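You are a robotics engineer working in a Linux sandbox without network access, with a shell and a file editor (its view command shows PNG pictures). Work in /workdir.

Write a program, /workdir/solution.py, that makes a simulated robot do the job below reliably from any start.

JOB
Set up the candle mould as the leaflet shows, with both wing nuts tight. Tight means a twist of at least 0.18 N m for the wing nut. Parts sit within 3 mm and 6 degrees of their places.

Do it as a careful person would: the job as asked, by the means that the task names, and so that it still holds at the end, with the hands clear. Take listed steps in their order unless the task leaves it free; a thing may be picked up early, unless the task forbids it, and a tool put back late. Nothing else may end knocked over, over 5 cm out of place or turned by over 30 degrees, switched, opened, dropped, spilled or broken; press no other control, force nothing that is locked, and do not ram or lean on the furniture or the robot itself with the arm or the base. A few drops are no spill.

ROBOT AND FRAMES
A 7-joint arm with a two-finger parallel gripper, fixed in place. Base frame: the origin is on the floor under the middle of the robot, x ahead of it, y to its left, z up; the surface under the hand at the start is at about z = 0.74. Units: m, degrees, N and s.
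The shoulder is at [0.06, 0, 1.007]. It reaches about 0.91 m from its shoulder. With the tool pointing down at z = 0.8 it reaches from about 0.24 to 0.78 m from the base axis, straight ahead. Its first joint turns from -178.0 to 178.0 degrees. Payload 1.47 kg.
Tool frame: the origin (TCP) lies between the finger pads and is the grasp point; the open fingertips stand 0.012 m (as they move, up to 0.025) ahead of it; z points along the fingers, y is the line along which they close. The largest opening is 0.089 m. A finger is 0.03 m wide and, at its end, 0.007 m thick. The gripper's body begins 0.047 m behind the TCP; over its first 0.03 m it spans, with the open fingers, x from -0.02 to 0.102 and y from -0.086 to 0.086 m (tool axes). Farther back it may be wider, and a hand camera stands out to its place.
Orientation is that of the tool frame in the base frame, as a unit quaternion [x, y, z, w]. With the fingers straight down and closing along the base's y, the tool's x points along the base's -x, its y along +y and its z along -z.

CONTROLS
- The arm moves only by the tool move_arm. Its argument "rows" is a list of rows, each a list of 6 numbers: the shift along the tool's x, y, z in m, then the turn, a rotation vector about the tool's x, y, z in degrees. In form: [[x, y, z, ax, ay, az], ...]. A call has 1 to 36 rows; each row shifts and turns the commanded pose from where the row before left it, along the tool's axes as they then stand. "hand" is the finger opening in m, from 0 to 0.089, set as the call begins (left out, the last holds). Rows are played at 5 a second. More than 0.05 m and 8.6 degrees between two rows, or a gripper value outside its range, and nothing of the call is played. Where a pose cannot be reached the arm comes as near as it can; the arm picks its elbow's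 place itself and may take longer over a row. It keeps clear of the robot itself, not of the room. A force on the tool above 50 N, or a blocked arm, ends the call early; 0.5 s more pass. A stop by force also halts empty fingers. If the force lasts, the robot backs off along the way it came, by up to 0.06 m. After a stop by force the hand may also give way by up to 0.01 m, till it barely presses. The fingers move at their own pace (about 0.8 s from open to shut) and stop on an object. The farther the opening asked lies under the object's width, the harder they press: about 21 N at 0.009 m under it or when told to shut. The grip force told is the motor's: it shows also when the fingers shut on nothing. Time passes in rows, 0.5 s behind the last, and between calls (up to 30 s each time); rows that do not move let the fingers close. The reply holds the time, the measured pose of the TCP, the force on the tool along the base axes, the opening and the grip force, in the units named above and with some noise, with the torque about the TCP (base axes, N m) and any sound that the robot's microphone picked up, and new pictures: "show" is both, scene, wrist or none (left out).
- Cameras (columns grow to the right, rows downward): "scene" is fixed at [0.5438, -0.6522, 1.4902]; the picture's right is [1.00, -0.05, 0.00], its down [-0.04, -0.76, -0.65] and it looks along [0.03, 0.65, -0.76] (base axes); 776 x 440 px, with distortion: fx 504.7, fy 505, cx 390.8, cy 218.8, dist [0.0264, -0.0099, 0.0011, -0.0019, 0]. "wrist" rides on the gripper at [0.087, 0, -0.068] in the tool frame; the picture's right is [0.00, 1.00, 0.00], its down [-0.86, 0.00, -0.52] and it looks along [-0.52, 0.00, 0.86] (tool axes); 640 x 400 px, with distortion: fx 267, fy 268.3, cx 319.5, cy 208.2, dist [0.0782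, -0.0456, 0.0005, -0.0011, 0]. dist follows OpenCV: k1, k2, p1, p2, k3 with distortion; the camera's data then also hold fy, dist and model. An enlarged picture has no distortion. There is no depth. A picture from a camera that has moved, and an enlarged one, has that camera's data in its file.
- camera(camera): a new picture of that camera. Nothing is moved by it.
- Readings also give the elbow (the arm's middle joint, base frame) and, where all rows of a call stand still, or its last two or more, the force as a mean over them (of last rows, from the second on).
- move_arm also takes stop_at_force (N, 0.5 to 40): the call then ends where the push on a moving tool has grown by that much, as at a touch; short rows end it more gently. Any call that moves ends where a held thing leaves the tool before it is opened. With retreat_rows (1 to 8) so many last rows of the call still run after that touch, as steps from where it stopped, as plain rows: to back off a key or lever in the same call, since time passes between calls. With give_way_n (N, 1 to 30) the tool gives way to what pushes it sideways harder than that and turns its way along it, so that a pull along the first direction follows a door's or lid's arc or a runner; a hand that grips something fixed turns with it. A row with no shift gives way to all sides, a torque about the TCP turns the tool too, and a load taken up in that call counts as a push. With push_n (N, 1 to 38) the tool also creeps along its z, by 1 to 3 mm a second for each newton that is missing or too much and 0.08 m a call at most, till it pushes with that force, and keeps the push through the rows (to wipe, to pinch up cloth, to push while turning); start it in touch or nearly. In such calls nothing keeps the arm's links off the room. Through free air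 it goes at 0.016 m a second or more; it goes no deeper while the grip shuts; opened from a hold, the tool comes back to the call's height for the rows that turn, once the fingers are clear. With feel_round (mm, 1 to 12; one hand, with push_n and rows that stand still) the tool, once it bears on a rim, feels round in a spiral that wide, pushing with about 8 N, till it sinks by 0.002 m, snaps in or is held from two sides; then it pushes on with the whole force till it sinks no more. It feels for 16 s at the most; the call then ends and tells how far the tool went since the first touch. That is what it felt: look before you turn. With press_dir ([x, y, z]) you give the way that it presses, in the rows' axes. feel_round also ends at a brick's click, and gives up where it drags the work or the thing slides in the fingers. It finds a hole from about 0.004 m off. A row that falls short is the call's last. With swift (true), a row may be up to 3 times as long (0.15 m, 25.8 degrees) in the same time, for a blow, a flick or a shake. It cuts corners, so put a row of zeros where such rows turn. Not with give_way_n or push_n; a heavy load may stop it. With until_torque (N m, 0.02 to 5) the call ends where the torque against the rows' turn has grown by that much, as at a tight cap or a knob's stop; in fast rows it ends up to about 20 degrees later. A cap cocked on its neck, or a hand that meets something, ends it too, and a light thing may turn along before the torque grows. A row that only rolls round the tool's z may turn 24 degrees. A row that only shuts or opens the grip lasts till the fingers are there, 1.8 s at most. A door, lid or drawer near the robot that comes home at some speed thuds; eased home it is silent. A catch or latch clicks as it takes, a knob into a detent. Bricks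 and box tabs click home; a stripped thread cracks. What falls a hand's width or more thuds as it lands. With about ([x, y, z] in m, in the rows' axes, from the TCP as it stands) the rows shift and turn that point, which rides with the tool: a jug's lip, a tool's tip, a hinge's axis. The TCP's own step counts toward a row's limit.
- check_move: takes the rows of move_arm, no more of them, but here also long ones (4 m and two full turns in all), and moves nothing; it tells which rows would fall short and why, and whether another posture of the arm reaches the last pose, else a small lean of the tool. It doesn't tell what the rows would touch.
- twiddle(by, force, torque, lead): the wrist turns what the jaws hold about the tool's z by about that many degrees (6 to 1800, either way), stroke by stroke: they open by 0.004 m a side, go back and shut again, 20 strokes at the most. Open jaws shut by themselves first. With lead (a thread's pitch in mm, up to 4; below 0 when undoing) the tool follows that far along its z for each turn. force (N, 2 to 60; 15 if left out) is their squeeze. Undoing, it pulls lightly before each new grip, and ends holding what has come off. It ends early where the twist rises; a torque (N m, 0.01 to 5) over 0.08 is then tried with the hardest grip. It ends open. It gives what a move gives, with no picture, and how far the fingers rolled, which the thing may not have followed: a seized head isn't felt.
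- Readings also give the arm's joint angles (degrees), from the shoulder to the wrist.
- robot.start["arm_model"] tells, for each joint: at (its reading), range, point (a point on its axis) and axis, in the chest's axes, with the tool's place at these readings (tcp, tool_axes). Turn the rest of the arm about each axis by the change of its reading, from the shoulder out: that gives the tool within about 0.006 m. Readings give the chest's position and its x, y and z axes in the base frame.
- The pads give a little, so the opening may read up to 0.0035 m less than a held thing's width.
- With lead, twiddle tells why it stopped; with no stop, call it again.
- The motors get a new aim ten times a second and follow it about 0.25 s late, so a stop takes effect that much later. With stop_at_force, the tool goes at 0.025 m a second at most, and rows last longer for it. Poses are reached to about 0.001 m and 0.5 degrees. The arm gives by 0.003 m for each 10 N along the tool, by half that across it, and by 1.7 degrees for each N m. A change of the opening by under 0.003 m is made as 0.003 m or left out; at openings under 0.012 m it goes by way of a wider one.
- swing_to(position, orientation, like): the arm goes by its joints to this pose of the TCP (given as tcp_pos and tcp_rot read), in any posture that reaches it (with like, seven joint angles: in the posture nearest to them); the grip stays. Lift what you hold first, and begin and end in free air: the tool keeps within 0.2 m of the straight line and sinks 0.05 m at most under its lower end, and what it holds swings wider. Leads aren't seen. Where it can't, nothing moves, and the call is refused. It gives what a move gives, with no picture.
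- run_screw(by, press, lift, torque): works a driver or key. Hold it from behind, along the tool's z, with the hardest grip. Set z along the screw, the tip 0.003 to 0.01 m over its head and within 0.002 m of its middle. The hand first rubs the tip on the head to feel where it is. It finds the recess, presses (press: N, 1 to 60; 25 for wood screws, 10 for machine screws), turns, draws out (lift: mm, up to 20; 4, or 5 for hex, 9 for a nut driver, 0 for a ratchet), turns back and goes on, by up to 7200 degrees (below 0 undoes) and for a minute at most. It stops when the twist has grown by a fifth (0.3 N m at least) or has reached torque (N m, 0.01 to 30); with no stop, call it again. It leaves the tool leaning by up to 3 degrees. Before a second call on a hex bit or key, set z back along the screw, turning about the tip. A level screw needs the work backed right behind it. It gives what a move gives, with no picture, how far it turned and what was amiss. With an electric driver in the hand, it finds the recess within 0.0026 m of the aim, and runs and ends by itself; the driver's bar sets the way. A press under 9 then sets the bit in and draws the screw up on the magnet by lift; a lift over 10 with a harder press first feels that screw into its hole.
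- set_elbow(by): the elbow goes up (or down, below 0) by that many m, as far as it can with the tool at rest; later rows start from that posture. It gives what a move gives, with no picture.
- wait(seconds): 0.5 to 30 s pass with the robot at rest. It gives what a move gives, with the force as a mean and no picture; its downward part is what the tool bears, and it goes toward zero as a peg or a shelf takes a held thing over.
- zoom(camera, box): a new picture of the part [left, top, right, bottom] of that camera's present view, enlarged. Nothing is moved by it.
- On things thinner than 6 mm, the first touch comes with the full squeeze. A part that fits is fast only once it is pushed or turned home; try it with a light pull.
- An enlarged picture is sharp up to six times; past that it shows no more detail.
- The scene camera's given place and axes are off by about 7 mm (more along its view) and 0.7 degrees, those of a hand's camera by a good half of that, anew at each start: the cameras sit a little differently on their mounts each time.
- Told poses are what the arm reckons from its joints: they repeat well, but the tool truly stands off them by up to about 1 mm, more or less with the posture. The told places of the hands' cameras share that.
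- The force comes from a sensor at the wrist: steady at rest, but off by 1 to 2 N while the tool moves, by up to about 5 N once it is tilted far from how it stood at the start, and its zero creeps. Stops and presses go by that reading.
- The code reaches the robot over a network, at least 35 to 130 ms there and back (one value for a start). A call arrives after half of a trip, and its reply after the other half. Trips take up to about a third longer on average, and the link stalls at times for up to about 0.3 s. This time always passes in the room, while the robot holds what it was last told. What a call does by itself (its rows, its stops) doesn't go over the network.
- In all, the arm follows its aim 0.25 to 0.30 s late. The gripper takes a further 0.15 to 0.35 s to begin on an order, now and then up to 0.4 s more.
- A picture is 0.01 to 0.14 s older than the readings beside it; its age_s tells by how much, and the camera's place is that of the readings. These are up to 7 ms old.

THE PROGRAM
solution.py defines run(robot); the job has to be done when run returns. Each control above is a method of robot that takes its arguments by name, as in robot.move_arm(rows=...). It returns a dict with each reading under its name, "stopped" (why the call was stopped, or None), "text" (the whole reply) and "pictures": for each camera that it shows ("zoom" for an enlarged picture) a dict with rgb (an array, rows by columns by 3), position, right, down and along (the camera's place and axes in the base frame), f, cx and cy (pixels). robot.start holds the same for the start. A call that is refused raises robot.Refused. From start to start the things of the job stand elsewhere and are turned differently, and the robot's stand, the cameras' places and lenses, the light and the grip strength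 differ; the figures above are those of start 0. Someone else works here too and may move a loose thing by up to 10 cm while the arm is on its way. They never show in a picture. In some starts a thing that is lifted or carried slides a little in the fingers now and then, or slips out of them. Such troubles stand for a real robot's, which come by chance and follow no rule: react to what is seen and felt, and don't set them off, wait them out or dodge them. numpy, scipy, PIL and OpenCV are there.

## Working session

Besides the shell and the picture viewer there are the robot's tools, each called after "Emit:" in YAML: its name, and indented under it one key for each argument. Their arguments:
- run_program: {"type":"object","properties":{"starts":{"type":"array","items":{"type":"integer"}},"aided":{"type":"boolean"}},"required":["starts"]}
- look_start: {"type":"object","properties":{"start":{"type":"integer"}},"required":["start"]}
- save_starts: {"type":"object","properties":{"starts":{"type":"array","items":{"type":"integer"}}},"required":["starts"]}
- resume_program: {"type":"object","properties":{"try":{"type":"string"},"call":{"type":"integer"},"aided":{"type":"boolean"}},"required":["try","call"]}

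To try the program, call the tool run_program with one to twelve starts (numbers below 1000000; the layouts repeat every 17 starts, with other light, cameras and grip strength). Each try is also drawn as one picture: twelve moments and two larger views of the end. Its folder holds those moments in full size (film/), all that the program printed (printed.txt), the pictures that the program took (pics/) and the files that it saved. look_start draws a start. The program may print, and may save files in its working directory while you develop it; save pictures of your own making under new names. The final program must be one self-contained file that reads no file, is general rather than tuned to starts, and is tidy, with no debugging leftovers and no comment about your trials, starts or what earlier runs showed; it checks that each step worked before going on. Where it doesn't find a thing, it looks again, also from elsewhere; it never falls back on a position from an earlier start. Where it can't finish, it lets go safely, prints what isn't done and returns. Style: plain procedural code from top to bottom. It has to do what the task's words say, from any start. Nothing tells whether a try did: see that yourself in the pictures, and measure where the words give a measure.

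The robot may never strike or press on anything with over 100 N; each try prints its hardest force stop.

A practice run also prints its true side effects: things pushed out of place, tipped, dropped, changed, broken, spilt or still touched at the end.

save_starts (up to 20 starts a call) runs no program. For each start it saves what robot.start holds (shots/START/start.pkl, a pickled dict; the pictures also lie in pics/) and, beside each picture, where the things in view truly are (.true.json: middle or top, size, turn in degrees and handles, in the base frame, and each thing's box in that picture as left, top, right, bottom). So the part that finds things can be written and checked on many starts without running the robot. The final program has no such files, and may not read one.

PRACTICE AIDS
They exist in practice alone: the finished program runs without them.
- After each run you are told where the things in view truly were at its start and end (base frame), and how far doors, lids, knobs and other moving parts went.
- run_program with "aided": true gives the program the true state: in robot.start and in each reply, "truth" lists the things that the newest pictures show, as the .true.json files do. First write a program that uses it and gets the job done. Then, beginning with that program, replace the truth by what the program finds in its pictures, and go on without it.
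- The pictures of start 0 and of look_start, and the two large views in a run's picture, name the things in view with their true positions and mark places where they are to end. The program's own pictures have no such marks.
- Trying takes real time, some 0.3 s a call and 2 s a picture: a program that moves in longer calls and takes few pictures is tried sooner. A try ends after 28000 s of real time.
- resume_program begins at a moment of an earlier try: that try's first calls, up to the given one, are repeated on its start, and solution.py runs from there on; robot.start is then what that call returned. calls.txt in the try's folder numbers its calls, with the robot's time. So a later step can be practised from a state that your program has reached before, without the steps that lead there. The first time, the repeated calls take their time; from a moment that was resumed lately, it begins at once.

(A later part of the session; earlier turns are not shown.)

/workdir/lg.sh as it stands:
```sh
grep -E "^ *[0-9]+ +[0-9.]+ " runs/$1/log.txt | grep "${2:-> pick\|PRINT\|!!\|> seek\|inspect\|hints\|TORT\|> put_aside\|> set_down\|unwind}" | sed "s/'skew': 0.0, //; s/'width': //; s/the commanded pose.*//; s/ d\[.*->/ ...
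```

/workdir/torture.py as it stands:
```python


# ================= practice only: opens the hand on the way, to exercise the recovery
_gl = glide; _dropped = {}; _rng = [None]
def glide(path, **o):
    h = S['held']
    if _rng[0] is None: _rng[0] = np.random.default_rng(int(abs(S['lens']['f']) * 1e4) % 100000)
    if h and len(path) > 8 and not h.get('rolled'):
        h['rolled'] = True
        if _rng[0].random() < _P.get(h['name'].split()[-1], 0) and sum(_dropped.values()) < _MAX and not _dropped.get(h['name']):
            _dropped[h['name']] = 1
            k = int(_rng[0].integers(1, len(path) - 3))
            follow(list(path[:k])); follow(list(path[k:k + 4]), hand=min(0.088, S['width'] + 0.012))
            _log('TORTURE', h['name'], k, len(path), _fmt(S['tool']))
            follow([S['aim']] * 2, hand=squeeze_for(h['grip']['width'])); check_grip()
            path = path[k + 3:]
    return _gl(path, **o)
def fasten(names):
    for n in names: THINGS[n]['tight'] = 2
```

View /workdir/m.png

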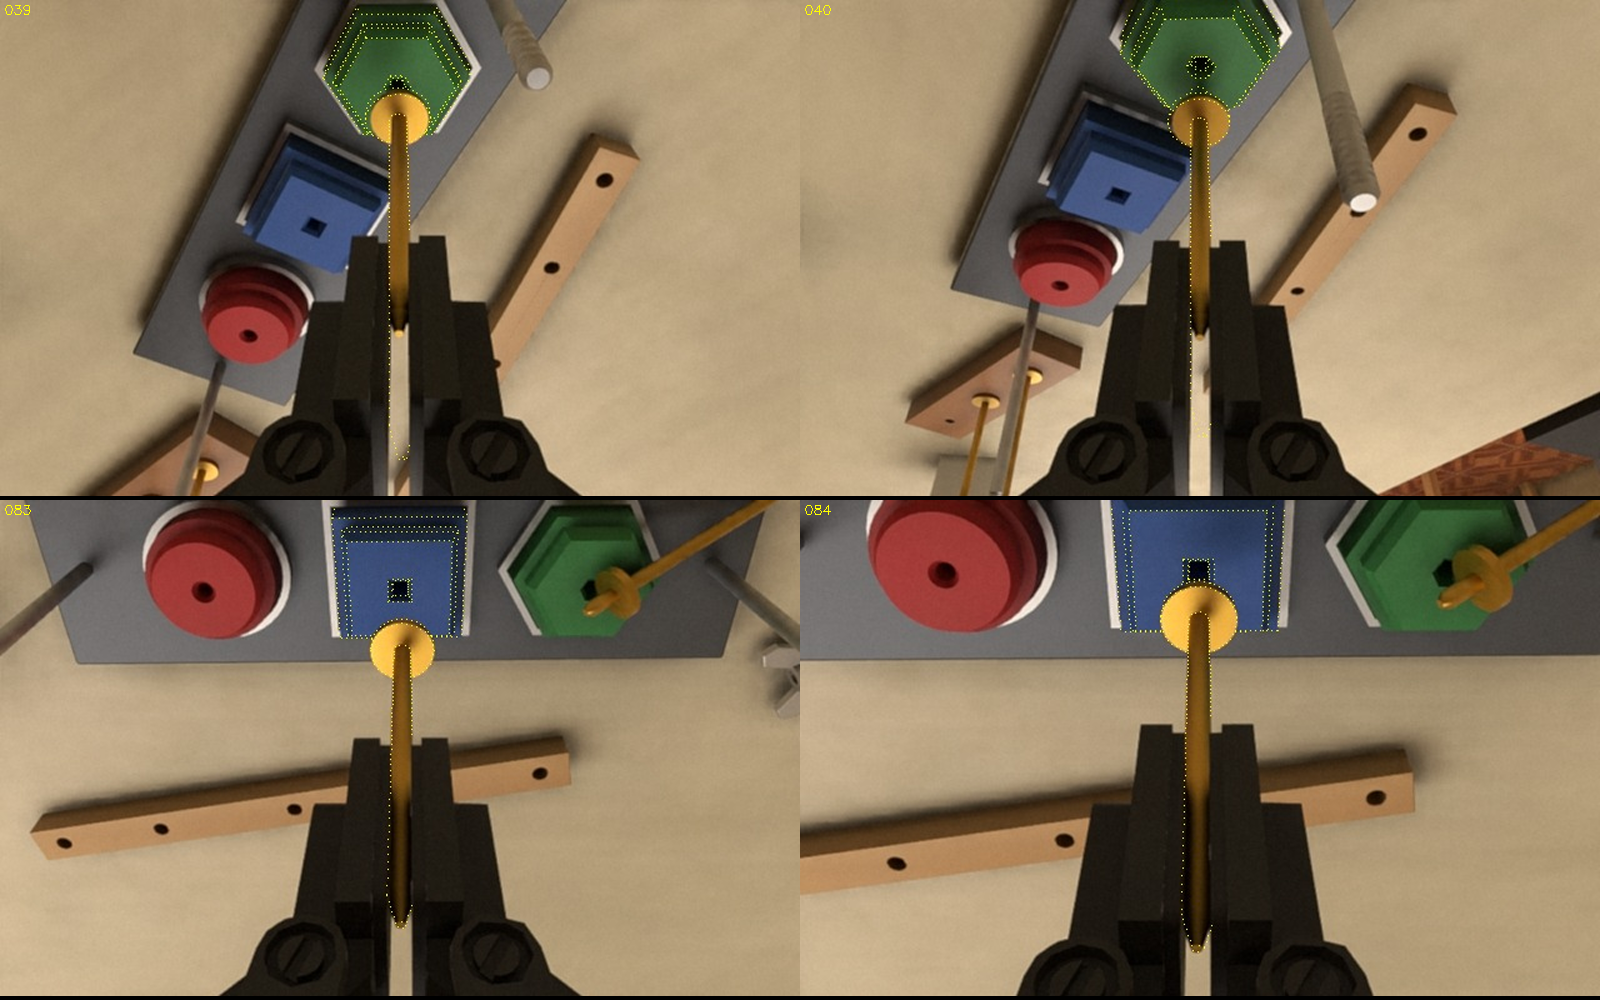

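```bash
cd /workdir && for s in 131 133 134 136 137; do echo == $s; sh lg.sh 026_start$s "TORT\|!! stop\|inspect.*True\|> set_down\|out of reach.*[0-9][0-9]\|unwind\|inspect.*False" 150 | grep -v "nut.*= True pic1[0-9] " | sed 's/ TRUE.*//; s/   */ /g'; done
```

```text
== 131
 163 292.7 TORTURE six-sided tube 6 23 T[521.4 140.5 863.5] tilt179.7 yaw43.5
 174 318.7 < inspect six-sided tube [499.7 176.4 780.1] = True pic52 share 0.87 -> T[500. 176.1 740. ] tilt0.2 yaw34.4
 251 444.4 > set_down T[401.8 307.8 740.1] tilt0.0 yaw-139.8
 253 447.3 TORTURE bridge 1 24 T[679.2 215.5 934. ] tilt166.8 yaw-72.5
 266 477.3 < inspect bridge [673.2 229.6 750.1] = True pic77 share 0.86 -> T[680.3 230.7 750.5] tilt88.4 yaw-80.7
== 133
 42 93.9 !! stopped in row 7: the held thing left the tool; 
 54 123.5 < inspect square seal [492.1 7.7 752.7] = True pic22 share 0.84 -> T[492.3 7.5 740.6] tilt0.4 yaw61.6
 86 174.8 !! stopped in row 12: the held thing left the tool; 
 97 203.9 < inspect round seal [ 487.3 -142.7 752.7] = True pic33 share 0.90 -> T[ 487.3 -143. 740.1] tilt0.4 yaw1.0
 223 395.8 TORTURE square tube 6 23 T[510.1 8.7 856.9] tilt179.8 yaw-50.6
 236 424.5 < inspect square tube [508.6 34.9 780.2] = True pic67 share 0.90 -> T[509. 34.8 740.2] tilt0.2 yaw49.6
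 319 552.0 TORTURE bridge 1 25 T[701.4 -48.6 927.1] tilt179.8 yaw59.3
 333 581.6 < inspect bridge [699.7 -42.1 750.2] = True pic92 share 0.88 -> T[706.4 -44. 749.7] tilt89.5 yaw-106.5
== 134
 165 288.1 TORTURE round tube 5 19 T[492.5 121.7 850.9] tilt179.9 yaw55.7
 176 314.1 < inspect round tube [469.7 181.9 780. ] = True pic54 share 0.90 -> T[469.8 181.9 739.5] tilt0.0 yaw1.8
 268 451.7 TORTURE bridge 1 26 T[712.4 -2.4 917.8] tilt179.9 yaw-66.9
 280 479.1 < inspect bridge [723. -9.4 747. ] = True pic81 share 0.76 -> T[722.5 -9.4 739.7] tilt1.5 yaw95.3
 307 531.0 TORTURE first nut 2 21 T[ 677.9 -124.6 795.8] tilt159.7 yaw-51.7
 320 588.9 < inspect first nut [ 610. -187.6 746.2] = True pic91 share 0.84 -> T[ 617.4 -192.7 751. ] tilt119.4 yaw55.9
 327 608.5 > set_down T[ 463.3 -221.5 748. ] tilt90.0 yaw150.0
 348 643.8 !! stopped in row 5: the held thing left the tool; 
 358 699.7 < inspect first nut [543.7 211. 748.4] = True pic102 share 0.79 -> T[534.9 207.6 747.7] tilt90.1 yaw108.2
== 136
 155 270.8 TORTURE square tube 11 37 T[392.3 162. 851. ] tilt175.7 yaw80.9
 168 299.5 < inspect square tube [369.5 201.4 779.8] = True pic51 share 0.82 -> T[369.9 201.2 738.9] tilt0.2 yaw80.2
 245 413.5 !! None ['out of reach, approached as far as the arm can: row 16 (row 16: joint 1 at its end (1 is at the shoulder); short by 0.009 m a
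 245 418.3 > unwind
 246 418.3 !! None ['out of reach, approached as far as the arm can: row 1 (row 1: joint 1 at its end (1 is at the shoulder); short by 0.011 m a
 253 435.7 > set_down T[401.3 379. 739.8] tilt0.0 yaw93.0
 268 461.4 TORTURE round tube 1 22 T[507.2 340.6 851.3] tilt179.7 yaw55.7
 279 487.3 < inspect round tube [420.2 364.5 779.8] = True pic78 share 0.82 -> T[420.7 364.1 739.6] tilt0.1 yaw-0.1
 319 550.8 > set_down T[401.3 379. 739.8] tilt0.0 yaw48.0
 321 554.0 TORTURE bridge 3 25 T[767.9 225.3 807.2] tilt171.3 yaw76.0
 333 574.3 < inspect bridge [823. 107.2 749.8] = True pic93 share 0.83 -> T[816.2 109.1 750.6] tilt89.1 yaw77.4
== 137
 185 324.9 TORTURE square tube 6 23 T[708.1 62.9 856.5] tilt176.9 yaw-35.2
 197 361.4 < inspect square tube [752.5 99.3 774.8] = True pic57 share 0.89 -> T[714.9 102.9 762.8] tilt73.2 yaw85.9
 207 382.0 > set_down T[ 449.1 -332.1 762.7] tilt90.0 yaw144.0
 236 437.9 > set_down T[ 401.8 -307.8 739.7] tilt0.0 yaw-72.0
 264 487.1 > set_down T[ 472.6 -299.8 739.8] tilt0.0 yaw144.0
 266 490.5 TORTURE bridge 1 23 T[ 728.1 -124.1 804.8] tilt176.0 yaw-73.4
 278 517.1 < inspect bridge [799.1 -10. 749.7] = True pic77 share 0.77 -> T[805.8 -8.5 749.8] tilt89.2 yaw97.7
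```

```bash
cd /workdir && wc -l src/*.py dbg.py torture.py && cat build.sh && cat src/a_models.py
```

```text
  216 src/a_models.py
  281 src/b_vision.py
  231 src/c_motion.py
  162 src/d_plan.py
  195 src/e_seek.py
  429 src/f_task.py
   83 dbg.py
   19 torture.py
 1616 total
cat src/a_models.py src/b_vision.py src/c_motion.py src/d_plan.py src/e_seek.py src/f_task.py > solution.py
[ "$1" = dbg ] && cat dbg.py >> solution.py
[ "$1" = tort ] && cat dbg.py torture.py >> solution.py && echo "_P=dict($2);_MAX=$3" >> solution.py
python -c "import ast;ast.parse(open('solution.py').read())"; wc -l solution.py
"""Sets up the candle mould: seals, wick pins, tubes, bridge, wing nuts.

Poses are 4x4 matrices in the base frame, in metres; model sizes are in millimetres.
Every thing is found by fitting its model's edges to pictures of the wrist camera.
"""
from itertools import product

import cv2
import numpy as np
from scipy.ndimage import maximum_filter1d
from scipy.spatial.transform import Rotation

inv = np.linalg.inv
norm = np.linalg.norm

TABLE = 0.74
SHOULDER = np.array([0.06, 0.0, 1.007])
SIDES = {'round': 32, 'square': 4, 'six-sided': 6}
SEAT_X = {'round': -68, 'square': 0, 'six-sided': 68}
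STUD_X = (-119, 119)
STEPS = ('seal', 'pin', 'tube', 'bridge', 'nut')
NUTS = ('first nut', 'second nut')
LEAN = 60                                # the leaflet's slope
LENS = np.array([0.087, 0.0, -0.068])    # the wrist camera in the tool frame
UP = np.array([0.0, 0.0, 1.0])
HOME = np.array([[1, 0, 0, 0.5], [0, -1, 0, 0], [0, 0, -1, 1.05], [0, 0, 0, 1.0]])
TABLE_TOP = np.array([[0.31, -0.68, TABLE], [0.97, 0.70, TABLE]])
MAP_CELL = 0.004
ON_TABLE = (10, 10, 0.1, 0.1, 0.1, 20)   # a fit's play in mm and degrees
ANYHOW = (10, 10, 10, 10, 10, 20)
VIEWS = ((0, 10), (80, 45), (-80, 45))   # headings and leans from which a lost thing is looked for
SEEN, FOUND, SURE = 0.4, 0.5, 0.65       # a picture's support that confirms a thing, finds it anew, ends all doubt
PITCH = 0.001                            # the studs' thread
TWIST = 0.48                             # N m to which the nuts are turned

S = {}       # the robot, its last reading, the commanded pose, the camera's correction
THINGS = {}  # name: kind, pose, and whether it is seated on the mould


# ---------------------------------------------------------------- geometry

def shift(x=0.0, y=0.0, z=0.0):
    T = np.eye(4)
    T[:3, 3] = x, y, z
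    return T


def turn(x=0.0, y=0.0, z=0.0):
    T = np.eye(4)
    T[:3, :3] = Rotation.from_rotvec([x, y, z], degrees=True).as_matrix()
    return T


def apply(T, P):
    return P @ np.swapaxes(T[..., :3, :3], -1, -2) + (T[:3, 3] if T.ndim == 2 else T[..., None, :3, 3])


def placed(T, p):
    T = T.copy()
    T[:3, 3] = p
    return T


def unit(v):
    return v / np.maximum(norm(v, axis=-1, keepdims=True), 1e-12)


def rotvec(T):
    return Rotation.from_matrix(T[:3, :3]).as_rotvec(degrees=True)


def angle(a, b, axis):
    return np.degrees(np.arctan2((np.cross(a, b) * axis).sum(-1), (a * b).sum(-1)))


def tilt(T):
    return np.degrees(np.arccos(np.clip(T[..., 2, 2], -1, 1)))


def azimuth(p):
    return np.degrees(np.arctan2(p[1] - SHOULDER[1], p[0] - SHOULDER[0]))


# ---------------------------------------------------------------- models

def lathe(profile, n, x=0):
    """A closed (apothem, height) profile swept round an n-gon: vertices and quads."""
    k = 1 / np.cos(np.pi / n) if n <= 6 else 1.0
    angles = (np.arange(n) + 0.5 * (n == 4)) * 2 * np.pi / n
    V = [[x + k * r * np.cos(a), k * r * np.sin(a), z] for r, z in profile for a in angles]
    m = len(profile)
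    F = [[i * n + j, i * n + (j + 1) % n, (i + 1) % m * n + (j + 1) % n, (i + 1) % m * n + j]
         for i in range(m) for j in range(n)]
    return np.array(V), np.array(F)


def ring(inner, outer, low, high, n, x=0):
    return lathe([(inner, low), (outer, low), (outer, high), (inner, high)], n, x)


def box(xs, ys, zs):
    (x0, x1), (y0, y1) = sorted(xs), sorted(ys)
    V = [[x, y, z] for z in sorted(zs) for x, y in ((x0, y0), (x1, y0), (x1, y1), (x0, y1))]
    return np.array(V, float), np.array([[3, 2, 1, 0], [4, 5, 6, 7], [0, 1, 5, 4],
                                         [1, 2, 6, 5], [2, 3, 7, 6], [3, 0, 4, 7]])


def wing(side):
    outline = [(6.3, 2.5), (15.8, 5.4), (19.6, 12), (18.7, 18.7), (13.2, 19.6), (6.1, 8.7)]
    V = [[side * x, side * y, z] for y in (-2.25, 2.25) for x, z in outline]
    F = [[j, j + 6, (j + 1) % 6 + 6, (j + 1) % 6] for j in range(6)]
    return np.array(V), np.array(F + [[0, 1, 2, 3], [0, 3, 4, 5], [9, 8, 7, 6], [11, 10, 9, 6]])


def hole_mark(radius, z, x):
    return ring(radius, radius + 0.01, z - 0.01, z + 0.01, 16, x)


def mesh(pieces):
    starts = np.cumsum([0] + [len(V) for V, _ in pieces])
    V = np.vstack([V for V, _ in pieces]) / 1000
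    F = np.vstack([F + s for (_, F), s in zip(pieces, starts)])
    N = np.cross(V[F[:, 2]] - V[F[:, 0]], V[F[:, 3]] - V[F[:, 1]])
    F, N = F[norm(N, axis=1) > 1e-12], unit(N[norm(N, axis=1) > 1e-12])
    faces_at = {}
    for i, face in enumerate(F.tolist()):
        for a, b in zip(face, face[1:] + face[:1]):
            faces_at.setdefault((min(a, b), max(a, b)), []).append(i)
    E = np.array([[*ends, faces[0], faces[-1]] for ends, faces in faces_at.items()])
    E = E[norm(V[E[:, 0]] - V[E[:, 1]], axis=1) > 1e-4]
    sharp = (N[E[:, 2]] * N[E[:, 3]]).sum(1) < np.cos(np.radians(25))
    return dict(V=V, F=F, N=N, E=E, sharp=sharp, pieces=np.split(V, starts[1:-1]),
                middle=(V.min(0) + V.max(0)) / 2, radius=norm(np.ptp(V, axis=0)) / 2)


def surface(m, gap):
    """Points over a mesh's faces, at most gap apart."""
    points = []
    for a, b, c, d in m['V'][m['F']]:
        u = np.linspace(0, 1, 2 + int(max(norm(b - a), norm(c - d)) / gap))[:, None, None]
        v = np.linspace(0, 1, 2 + int(max(norm(d - a), norm(c - b)) / gap))[:, None]
        points.append(((a + u * (b - a)) * (1 - v) + (d + u * (c - d)) * v).reshape(-1, 3))
    points = np.vstack(points)
    return points[np.unique(np.round(points * 2 / gap), axis=0, return_index=True)[1]]


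def spread(tilts, spins):
    return [turn(x=a) @ turn(z=b) for a in tilts for b in spins]


def model(pieces, rests, period, leans=()):
    """rests: the ways it lies on the table, the usual one first; period: its symmetry in yaw;
    leans: samples of the ways it may lie on other things."""
    m = mesh(pieces)
    m['rests'] = [shift(z=-apply(T, m['V'])[:, 2].min()) @ placed(T, -apply(T, m['middle']) * [1, 1, 0])
                  if i or period == 0 else T for i, T in enumerate(rests)]
    m['leans'] = [placed(T, -apply(T, m['middle'])) for T in leans]
    return dict(m, period=period or 360, fine=surface(m, 0.002), coarse=surface(m, 0.008))


def build_models():
    upright = np.eye(4)
    stud = [(0, 15), (3, 15), (3, 138), (2.4, 139), (0, 139)]
    shaft = [(0, 15), (2.4, 15), (2.4, 100), (0.75, 106), (0, 106)]
    V, F = box((0, 297), (-210, 210), (-1, 0))
    models = {
        'base': model([box((-134.5, 134.5), (-42, 42), (3, 15))]
                      + [ring(24.4, 27.1, 15, 21.2, SIDES[s], SEAT_X[s]) for s in SIDES]
                      + [lathe(stud, 16, x) for x in STUD_X], [upright], 360),
        'stud': model([lathe([(0, 125), (3, 125), *stud[2:]], 24)], [upright], 10),
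        'leaflet': model([(apply(turn(y=-LEAN), V) + [0, 0, 4], F)], [upright], 360),
        'block': model([box((-75, 75), (-22, 22), (0, 16))], [upright], 180),
        'bridge': model([box((-132.8, 132.8), (-10, 10), (0, 14))]
                        + [hole_mark(3.4, z, x) for x in (*STUD_X, *SEAT_X.values()) for z in (0, 14)],
                        [upright, turn(x=90)], 180,
                        [turn(y=a) @ turn(x=b) for a in range(0, 33, 4) for b in range(0, 180, 30)]),
        'pin': model([lathe(shaft, 16), ring(0, 9, 12, 15, 24), ring(0, 2.4, 0, 12, 16)],
                     [turn(y=95.2)], 0, spread(range(0, 121, 8), [0])),
        'nut': model([ring(3.3, 8, 0, 9, 24), wing(1), wing(-1)],
                     [turn(x=90), turn(x=107), turn(x=90) @ turn(z=17), turn(x=90) @ turn(z=-17),
                      upright, turn(x=180)], 0, spread(range(0, 181, 18), range(0, 180, 18)))}
    seal = [(2.75, 0), (23, 0), (23, 16), (19.6, 16), (19.6, 21), (17.6, 25), (4.15, 25), (2.75, 23)]
    for shape, n in SIDES.items():
        period = 360 // n if n <= 6 else 10
        models[shape + ' seal'] = model([lathe(seal, n)], [upright, turn(x=180), turn(x=90)], period,
                                        spread(range(0, 181, 15), range(0, period, 15)))
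        models[shape + ' tube'] = model([ring(20.05, 22.95, 0, 80, n)], [upright, turn(x=90)], period,
                                        spread(range(0, 91, 10), range(0, period, 15)))
    return models


MODELS = build_models()


def reach_of_tips(width):
    """How far the fingertips stand ahead of the TCP at this opening."""
    return np.sqrt(0.055 ** 2 - (width / 2 - 0.009) ** 2) - 0.030


def hand_model(width):
    key = 'hand', round(width * 1000)
    if key not in MODELS:
        y, tip = key[1] / 2, 1000 * reach_of_tips(width)
        pieces = [box((-33, 33), (-52, 52), (-150, -60)), box((-26, 26), (-40, 40), (-60, -47)),
                  box((-53, -28), (-17, 17), (-125, -83))]
        for s in (-1, 1):
            pieces += [box((-15, 15), (s * y, s * (y + 7.5)), (tip - 18, tip)),
                       box((-16, 16), (s * y, s * (y + 14)), (tip - 42, tip - 18)),
                       box((-17, 17), (s * y, s * (y + 23)), (tip - 54, tip - 42)),
                       box((-17, 17), (s * y, s * (y + 34)), (tip - 70, tip - 54)),
                       box((-13, 13), (s * 20, s * (56 + 0.68 * y)), (-100, tip - 61))]
        camera = [box((68, 106), (-19, 19), (-90, -50)), box((30, 80), (-8, 8), (-125, -82)),
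                  ring(0, 46, -270, -140, 12)]
        whole = mesh(pieces + camera)
        MODELS[key] = dict(mesh(pieces), corners=whole['V'], coarse=surface(whole, 0.008))
    return MODELS[key]
```

```bash
cd /workdir && cat src/b_vision.py
```

```text
# ---------------------------------------------------------------- fitting models to pictures

def picture_record(view, tool, riders):
    """A picture made ready for edge work; riders are the meshes and poses of the hand and its load."""
    told = np.eye(4)
    told[:3] = np.array([view['right'], view['down'], view['along'], view['position']]).T
    image = cv2.GaussianBlur(np.log(view['rgb'].astype(np.float32) + 25), (0, 0), 0.9)
    grain = np.median(norm(image[:, 2:] - image[:, :-2], axis=2)) / 2
    return dict(image=image, floor=max(0.005, 2 * grain), tool=tool, mount=inv(tool) @ told,
                riders=riders, f=view['f'], centre=np.array([view['cx'], view['cy']]))


def camera_pose(pic):
    return pic['tool'] @ S['mount_error'] @ pic['mount']


def project(pic, P):
    Q = apply(inv(camera_pose(pic)), P)
    return Q[..., :2] / np.maximum(Q[..., 2:], 0.01) * pic['f'] + pic['centre']


def hidden(m, eye, P):
    """Which of the points P the mesh hides from the eye, all in the mesh's frame."""
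    height = ((eye - m['V'][m['F'][:, 0]]) * m['N']).sum(1)
    corners, rays = m['V'][m['F'][height > 0]] - eye, P - eye
    behind = rays @ m['N'][height > 0].T + height[height > 0] < -1.5e-4
    for i in range(4):
        behind &= rays @ np.cross(corners[:, i], corners[:, (i + 1) % 4]).T <= 1e-14
    return behind.any(1)


def outline(m, eye, gap):
    """Points on the edges of a mesh that the eye sees, gap radians apart, and the edges' directions."""
    V, E = m['V'], m['E']
    front = ((eye - V[m['F'][:, 0]]) * m['N']).sum(1) > 0
    a, b = front[E[:, 2]], front[E[:, 3]]
    E = E[(a != b) | (a & b & m['sharp'])]
    start, step = V[E[:, 0]], V[E[:, 1]] - V[E[:, 0]]
    ends = np.cumsum(norm(unit(start - eye) - unit(start + step - eye), axis=1))
    at = np.arange(gap / 2, ends[-1], gap)
    i = np.searchsorted(ends, at)
    P = start[i] + step[i] * (1 - (ends[i] - at) / np.diff(ends, prepend=0)[i])[:, None]
    seen = ~hidden(m, eye, P)
    return P[seen], unit(step[i][seen])


def visible_edges(pic, model, pose, covers):
    """The thing's edge points that the picture shows: places, pixels and normals in the picture."""
    eye = camera_pose(pic)[:3, 3]
    P, D = outline(model, apply(inv(pose), eye), 4 / pic['f'])
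    P, D = apply(pose, P), D @ pose[:3, :3].T
    u = project(pic, P)
    seen = ((u > 5) & (u < np.array(pic['image'].shape[1::-1]) - 6)).all(1)
    for m, T in pic['riders'] + covers:
        to_middle, rays = apply(T, m['middle']) - eye, unit(P - eye)
        near = seen & (norm(np.cross(rays, to_middle), axis=1) < m['radius'])
        if near.any():
            seen[near] = ~hidden(m, apply(inv(T), eye), apply(inv(T), P[near]))
    return P[seen], u[seen], unit(project(pic, P + 1e-4 * D) - u)[seen, ::-1] * [1, -1]


def nearest_edges(pic, u, normals, reach):
    """Looks along each normal for the picture's edge: its offset in pixels and a weight."""
    k = np.arange(-reach - 2, reach + 3)
    profile = 0
    for aside in (-2, 0, 2):
        xy = (u + aside * normals[:, ::-1] * [1, -1])[:, None] + k[:, None] * normals[:, None]
        profile = profile + cv2.remap(pic['image'], xy.astype(np.float32), None, cv2.INTER_LINEAR,
                                      borderMode=cv2.BORDER_REPLICATE) / 3
    slope = norm(profile[:, 2:] - profile[:, :-2], axis=2) / 2
    mid, k = slope[:, 1:-1], k[2:-2]
    weight = (mid >= slope[:, :-2]) * (mid > slope[:, 2:]) * mid ** 2 / (mid ** 2 + (2 * pic['floor']) ** 2)
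    i, j = np.arange(len(u)), np.argmax(weight * mid ** 0.25 * np.exp(-1.4 * (k / reach) ** 2), axis=1)
    left, top, right = slope[i, j], slope[i, j + 1], slope[i, j + 2]
    between = np.clip(0.5 * (left - right) / np.minimum(left - 2 * top + right, -1e-9), -0.5, 0.5)
    return k[j] + between, weight[i, j]


def twist(step, axes, about):
    """The motion that shifts by step[:3] mm and turns by step[3:] degrees along the axes, about a point."""
    frame = placed(axes, about)
    return frame @ shift(*step[:3] / 1000) @ turn(*step[3:]) @ inv(frame)


def covering(*but):
    return [(MODELS[t['kind']], t['pose']) for name, t in THINGS.items()
            if name not in but and t['pose'] is not None]


def fit(pics, kind, pose, play, span, covers, axes=np.eye(4), mount_play=None):
    """Moves the pose, by about play (mm and degrees along the axes), till the model's edges lie on the
    pictures' edges, which may be span metres away. With mount_play the camera's mount is fitted too.
    Returns the pose and the share of its visible edges that the pictures bear out."""
    sigma = np.array([*play, *(mount_play or [1e-4] * 6)], float)
    moved, middle = np.zeros(12), MODELS[kind]['middle']
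    for part in (1, 1, 0.6, 0.4, 0.25, 0.15, 0.1, 0.05):
        J, offsets, weights, scales = [], [], [], []
        for pic in pics:
            P, u, normals = visible_edges(pic, MODELS[kind], pose, covers)
            if len(P) < 5:
                continue
            camera = camera_pose(pic)
            Q = apply(inv(camera), P)
            reach = int(np.clip(span * part * pic['f'] / np.median(Q[:, 2]), 2, 40))
            offset, weight = nearest_edges(pic, u, normals, reach)
            g = np.column_stack([normals, -(normals * Q[:, :2]).sum(1) / Q[:, 2]]) * pic['f'] / Q[:, 2:]
            g = g @ camera[:3, :3].T
            A, B = axes[:3, :3], pic['tool'][:3, :3]
            J.append(np.hstack([g @ A / 1000, np.radians(np.cross(P - apply(pose, middle), g) @ A),
                                -g @ B / 1000, -np.radians(np.cross(P - camera[:3, 3], g) @ B)]))
            offsets.append(offset)
            weights.append(weight)
            scales.append(np.full(len(P), max(0.7, reach / 4)))
        if not J:
            return pose, 0.0
        J, offsets, weights, scales = map(np.concatenate, (J, offsets, weights, scales))
        step = np.zeros(12)
        for width in (3, 2, 1.5, 1, 1):
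            w = 0.1 * weights / scales ** 2 / (1 + ((offsets - J @ step) / scales / width) ** 2)
            step = np.linalg.solve(J.T @ (J * w[:, None]) + np.diag(sigma ** -2),
                                   J.T @ (w * offsets) - moved / sigma ** 2)
        moved += step
        pose = twist(step[:6], axes, apply(pose, middle)) @ pose
        if mount_play:
            S['mount_error'] = twist(step[6:], np.eye(4), LENS) @ S['mount_error']
    return pose, support(pics, kind, pose, covers)[0]


def support(pics, kind, pose, covers):
    """The share of the thing's visible edge points at which the pictures have a like edge, and their number."""
    agree = []
    for pic in pics:
        P, u, normals = visible_edges(pic, MODELS[kind], pose, covers)
        if len(P) >= 5:
            slack = max(1.0, 0.0005 * pic['f'] / norm(P.mean(0) - camera_pose(pic)[:3, 3]))
            offset, weight = nearest_edges(pic, u, normals, int(slack) + 1)
            at = (u + offset[:, None] * normals)[None].astype(np.float32)
            c, s = cv2.remap(edge_field(pic), at, None, cv2.INTER_LINEAR)[0].T
            along = (c * (normals[:, 0] ** 2 - normals[:, 1] ** 2) + s * 2 * normals.prod(1)) / (np.hypot(c, s) + 1e-9)
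            agree.append(weight * (abs(offset) < slack + 0.3) * np.clip(2 * along - 0.7, 0, 1))
    agree = np.concatenate(agree or [[]])
    return agree.sum() / (len(agree) + 10), len(agree)


# ---------------------------------------------------------------- searching for things

def edge_field(pic):
    """The picture's colour gradient with its angle doubled, so that opposite gradients agree."""
    if 'field' not in pic:
        gx, gy = (cv2.Sobel(pic['image'], cv2.CV_32F, *d) / 8 for d in ((1, 0), (0, 1)))
        pic['field'] = np.dstack([(gx * gx - gy * gy).sum(2), 2 * (gx * gy).sum(2)])
    return pic['field']


def unexplained(pic, covers):
    """The picture without the edges of the known things."""
    known = np.zeros(pic['image'].shape[:2], np.uint8)
    for m, T in covers:
        P, u, _ = visible_edges(pic, m, T, covers)
        for distance, pixel in zip(norm(P - camera_pose(pic)[:3, 3], axis=1), u.round().astype(int).tolist()):
            cv2.circle(known, pixel, int(2.8 + 0.0007 * pic['f'] / distance), 1, -1)
    return dict(pic, field=edge_field(pic) * (1 - known[..., None]))


def edge_rays(pic, covers):
    """Rays to the picture's edges that no known thing explains, and the mask of what is left to see."""
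    field = edge_field(pic)
    size = np.sqrt(norm(field, axis=2))
    free = np.zeros(size.shape, np.uint8)
    free[3:-3, 3:-3] = 1
    for m, T in pic['riders'] + covers:
        for piece in m['pieces']:
            hull = cv2.convexHull(np.clip(project(pic, apply(T, piece)), -1e4, 1e4).astype(np.int32))
            cv2.fillConvexPoly(free, hull, 0)
            cv2.polylines(free, [hull], True, 0, 4)
    y, x = np.nonzero(free * (size > pic['floor']))
    angle = np.arctan2(field[y, x, 1], field[y, x, 0]) / 2
    dx, dy = np.round(np.cos(angle)).astype(int), np.round(np.sin(angle)).astype(int)
    ridge = (size[y, x] >= size[y + dy, x + dx]) & (size[y, x] > size[y - dy, x - dx])
    x, y, angle = x[ridge], y[ridge], angle[ridge]
    camera = camera_pose(pic)
    rays = [np.column_stack([(np.column_stack(u) - pic['centre']) / pic['f'], np.ones(len(x))]) @ camera[:3, :3].T
            for u in ((x, y), (x - np.sin(angle), y + np.cos(angle)))]
    weight = size[y, x] ** 2 / (size[y, x] ** 2 + (2.5 * pic['floor']) ** 2)
    ok = rays[0][:, 2] < -0.3
    return dict(pic=pic, free=free, eye=camera[:3, 3], weight=weight[ok], rays=[r[ok] / r[ok, 2:] for r in rays])


def from_above(pic, image, corner, shape, cell, z):
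    """An image of the picture's size, laid onto a grid at the level z."""
    lens = np.array([[pic['f'], 0, pic['centre'][0]], [0, pic['f'], pic['centre'][1]], [0, 0, 1]])
    grid = np.array([[0, cell, corner[0]], [cell, 0, corner[1]], [0, 0, z], [0, 0, 1]])
    return cv2.warpPerspective(image, lens @ inv(camera_pose(pic))[:3] @ grid, shape[::-1],
                               flags=cv2.WARP_INVERSE_MAP | cv2.INTER_LINEAR)


def edge_layer(views, corner, shape, cell, z):
    """The views' edges laid onto the level z: per cell, the mean of their doubled directions."""
    total, seen = np.zeros((*shape, 2), np.float32), np.zeros(shape, np.float32)
    for view in views:
        a, b = (view['eye'][:2] + r[:, :2] * (z - view['eye'][2]) for r in view['rays'])
        i, d = np.round((a - corner) / cell).astype(int), (b - a) @ [1, 1j]
        ok = ((i >= 0) & (i < shape)).all(1)
        vote = (view['weight'] * d * d / abs(d) / cell)[ok]
        layer = np.dstack([np.bincount(i[ok] @ [shape[1], 1], v, shape[0] * shape[1]).reshape(shape)
                           for v in (vote.real, vote.imag)]).astype(np.float32)
        layer = cv2.GaussianBlur(layer, (0, 0), 1.0) * 3.5
        free = from_above(view['pic'], view['free'], corner, shape, cell, z)
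        total += layer * (free / np.maximum(1, norm(layer, axis=2)))[..., None]
        seen += free
    return np.moveaxis(total / (seen + 0.7)[..., None], 2, 0).copy()


def top_views(m, rests, cell):
    """The model's edges as seen from above, for each rest and yaw: the pose, edge points and directions in twelfths."""
    for rest in rests:
        P, D = outline(m, apply(inv(rest), np.array([0.0007, 0.0011, 10])), max(0.002, m['radius'] / 14) / 10)
        P, D = apply(rest, P), D @ rest[:3, :3].T
        P, heading = P[P[:, 2] < 0.1], np.degrees(np.arctan2(D[:, 1], D[:, 0]))[P[:, 2] < 0.1]
        period = m['period'] if abs(rest[2, 2]) > 0.999 else 360
        step = min(15, np.degrees(2 * cell / norm(P[:, :2], axis=1).max()))
        for yaw in np.linspace(0, period, int(np.ceil(period / step)), endpoint=False):
            yield turn(z=yaw) @ rest, apply(turn(z=yaw), P), np.round((heading + yaw) / 15).astype(int) % 12


def likely_poses(pics, kind, rests, low, high, cell, covers, count):
    """Slides the model's top views through the box from low to high; returns a spread of the best poses."""
    m, step = MODELS[kind], np.array([cell, cell, 2 * cell])
    templates = [(pose, np.round(P / step).astype(int), D) for pose, P, D in top_views(m, rests, cell)]
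    cells = np.vstack([t[1] for t in templates])
    first, size = cells.min(0), np.maximum(1, np.ceil((np.array(high) - low) / step)).astype(int)
    corner, shape = low + first * step, tuple(int(n) for n in size + np.ptp(cells, axis=0))
    views, doubled = [edge_rays(pic, covers) for pic in pics], np.radians(30 * np.arange(12))
    match = np.zeros((12, shape[2], *shape[:2]), np.int16)
    for k in np.unique(np.unique(cells[:, 2] - first[2])[:, None] + np.arange(size[2])):
        layer = edge_layer(views, corner[:2], shape[:2], cell, corner[2] + k * step[2])
        match[:, k] = 64 * np.tensordot(np.float32([np.cos(doubled), np.sin(doubled)]).T, layer, 1)
    poses, scores, apart = [], [], max(2, int(0.01 / cell))
    for pose, cells, directions in templates:
        score = np.zeros(size[[2, 0, 1]], np.int16)
        for (i, j, k), d in zip((cells - first).tolist(), directions.tolist()):
            score += match[d, k:k + size[2], i:i + size[0], j:j + size[1]]
        for _ in range(3):
            k, i, j = np.unravel_index(np.argmax(score), score.shape)
            poses.append(placed(pose, pose[:3, 3] + low + step * (i, j, k)))
            scores.append(max(1, score[k, i, j]) / len(cells))
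            score[:, max(0, i - apart):i + apart + 1, max(0, j - apart):j + apart + 1] = 0
    marks = apply(np.array(poses), np.vstack([m['middle'], m['V'].min(0), m['V'].max(0)]))
    found, scores = [], np.array(scores)
    for _ in range(count):
        best = np.argmax(scores)
        found.append(poses[best])
        distance = norm(marks - marks[best], axis=2)
        scores *= np.where(distance[:, 0] < 0.012, 0.8, 1) * (distance.max(1) > 3 * cell)
    return found


def blobs(pics, low, high, covers, count):
    """Places on the table where edges of all directions crowd together, as on a small unknown thing."""
    cell = 0.002
    shape = tuple(int(n) for n in (np.array(high) - low)[:2] / cell)
    total, seen = np.zeros(shape, np.float32), np.zeros(shape, np.float32)
    for pic in pics:
        free, image = (from_above(pic, a, low, shape, cell, S['table'] + 0.008)
                       for a in (edge_rays(pic, covers)['free'], pic['image']))
        gx, gy = (cv2.Sobel(image, cv2.CV_32F, *d) / 8 for d in ((1, 0), (0, 1)))
        z = ((gx + 1j * gy) ** 2).sum(2)
        z *= cv2.erode(free, np.ones((3, 3))) / (abs(z) + 0.03 ** 2)
        size, c, s, share = (cv2.GaussianBlur(a.astype(np.float32), (0, 0), 4) for a in (abs(z), z.real, z.imag, free))
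        total += size - np.hypot(c, s)
        seen += share
    score = total / (seen + 0.7)
    score -= 1.5 * cv2.GaussianBlur(score, (0, 0), 20)
    places = []
    for _ in range(count):
        i, j = np.unravel_index(np.argmax(score), shape)
        places.append(np.array([low[0] + i * cell, low[1] + j * cell, S['table']]))
        score[max(0, i - 14):i + 15, max(0, j - 14):j + 15] = -1
    return places
```

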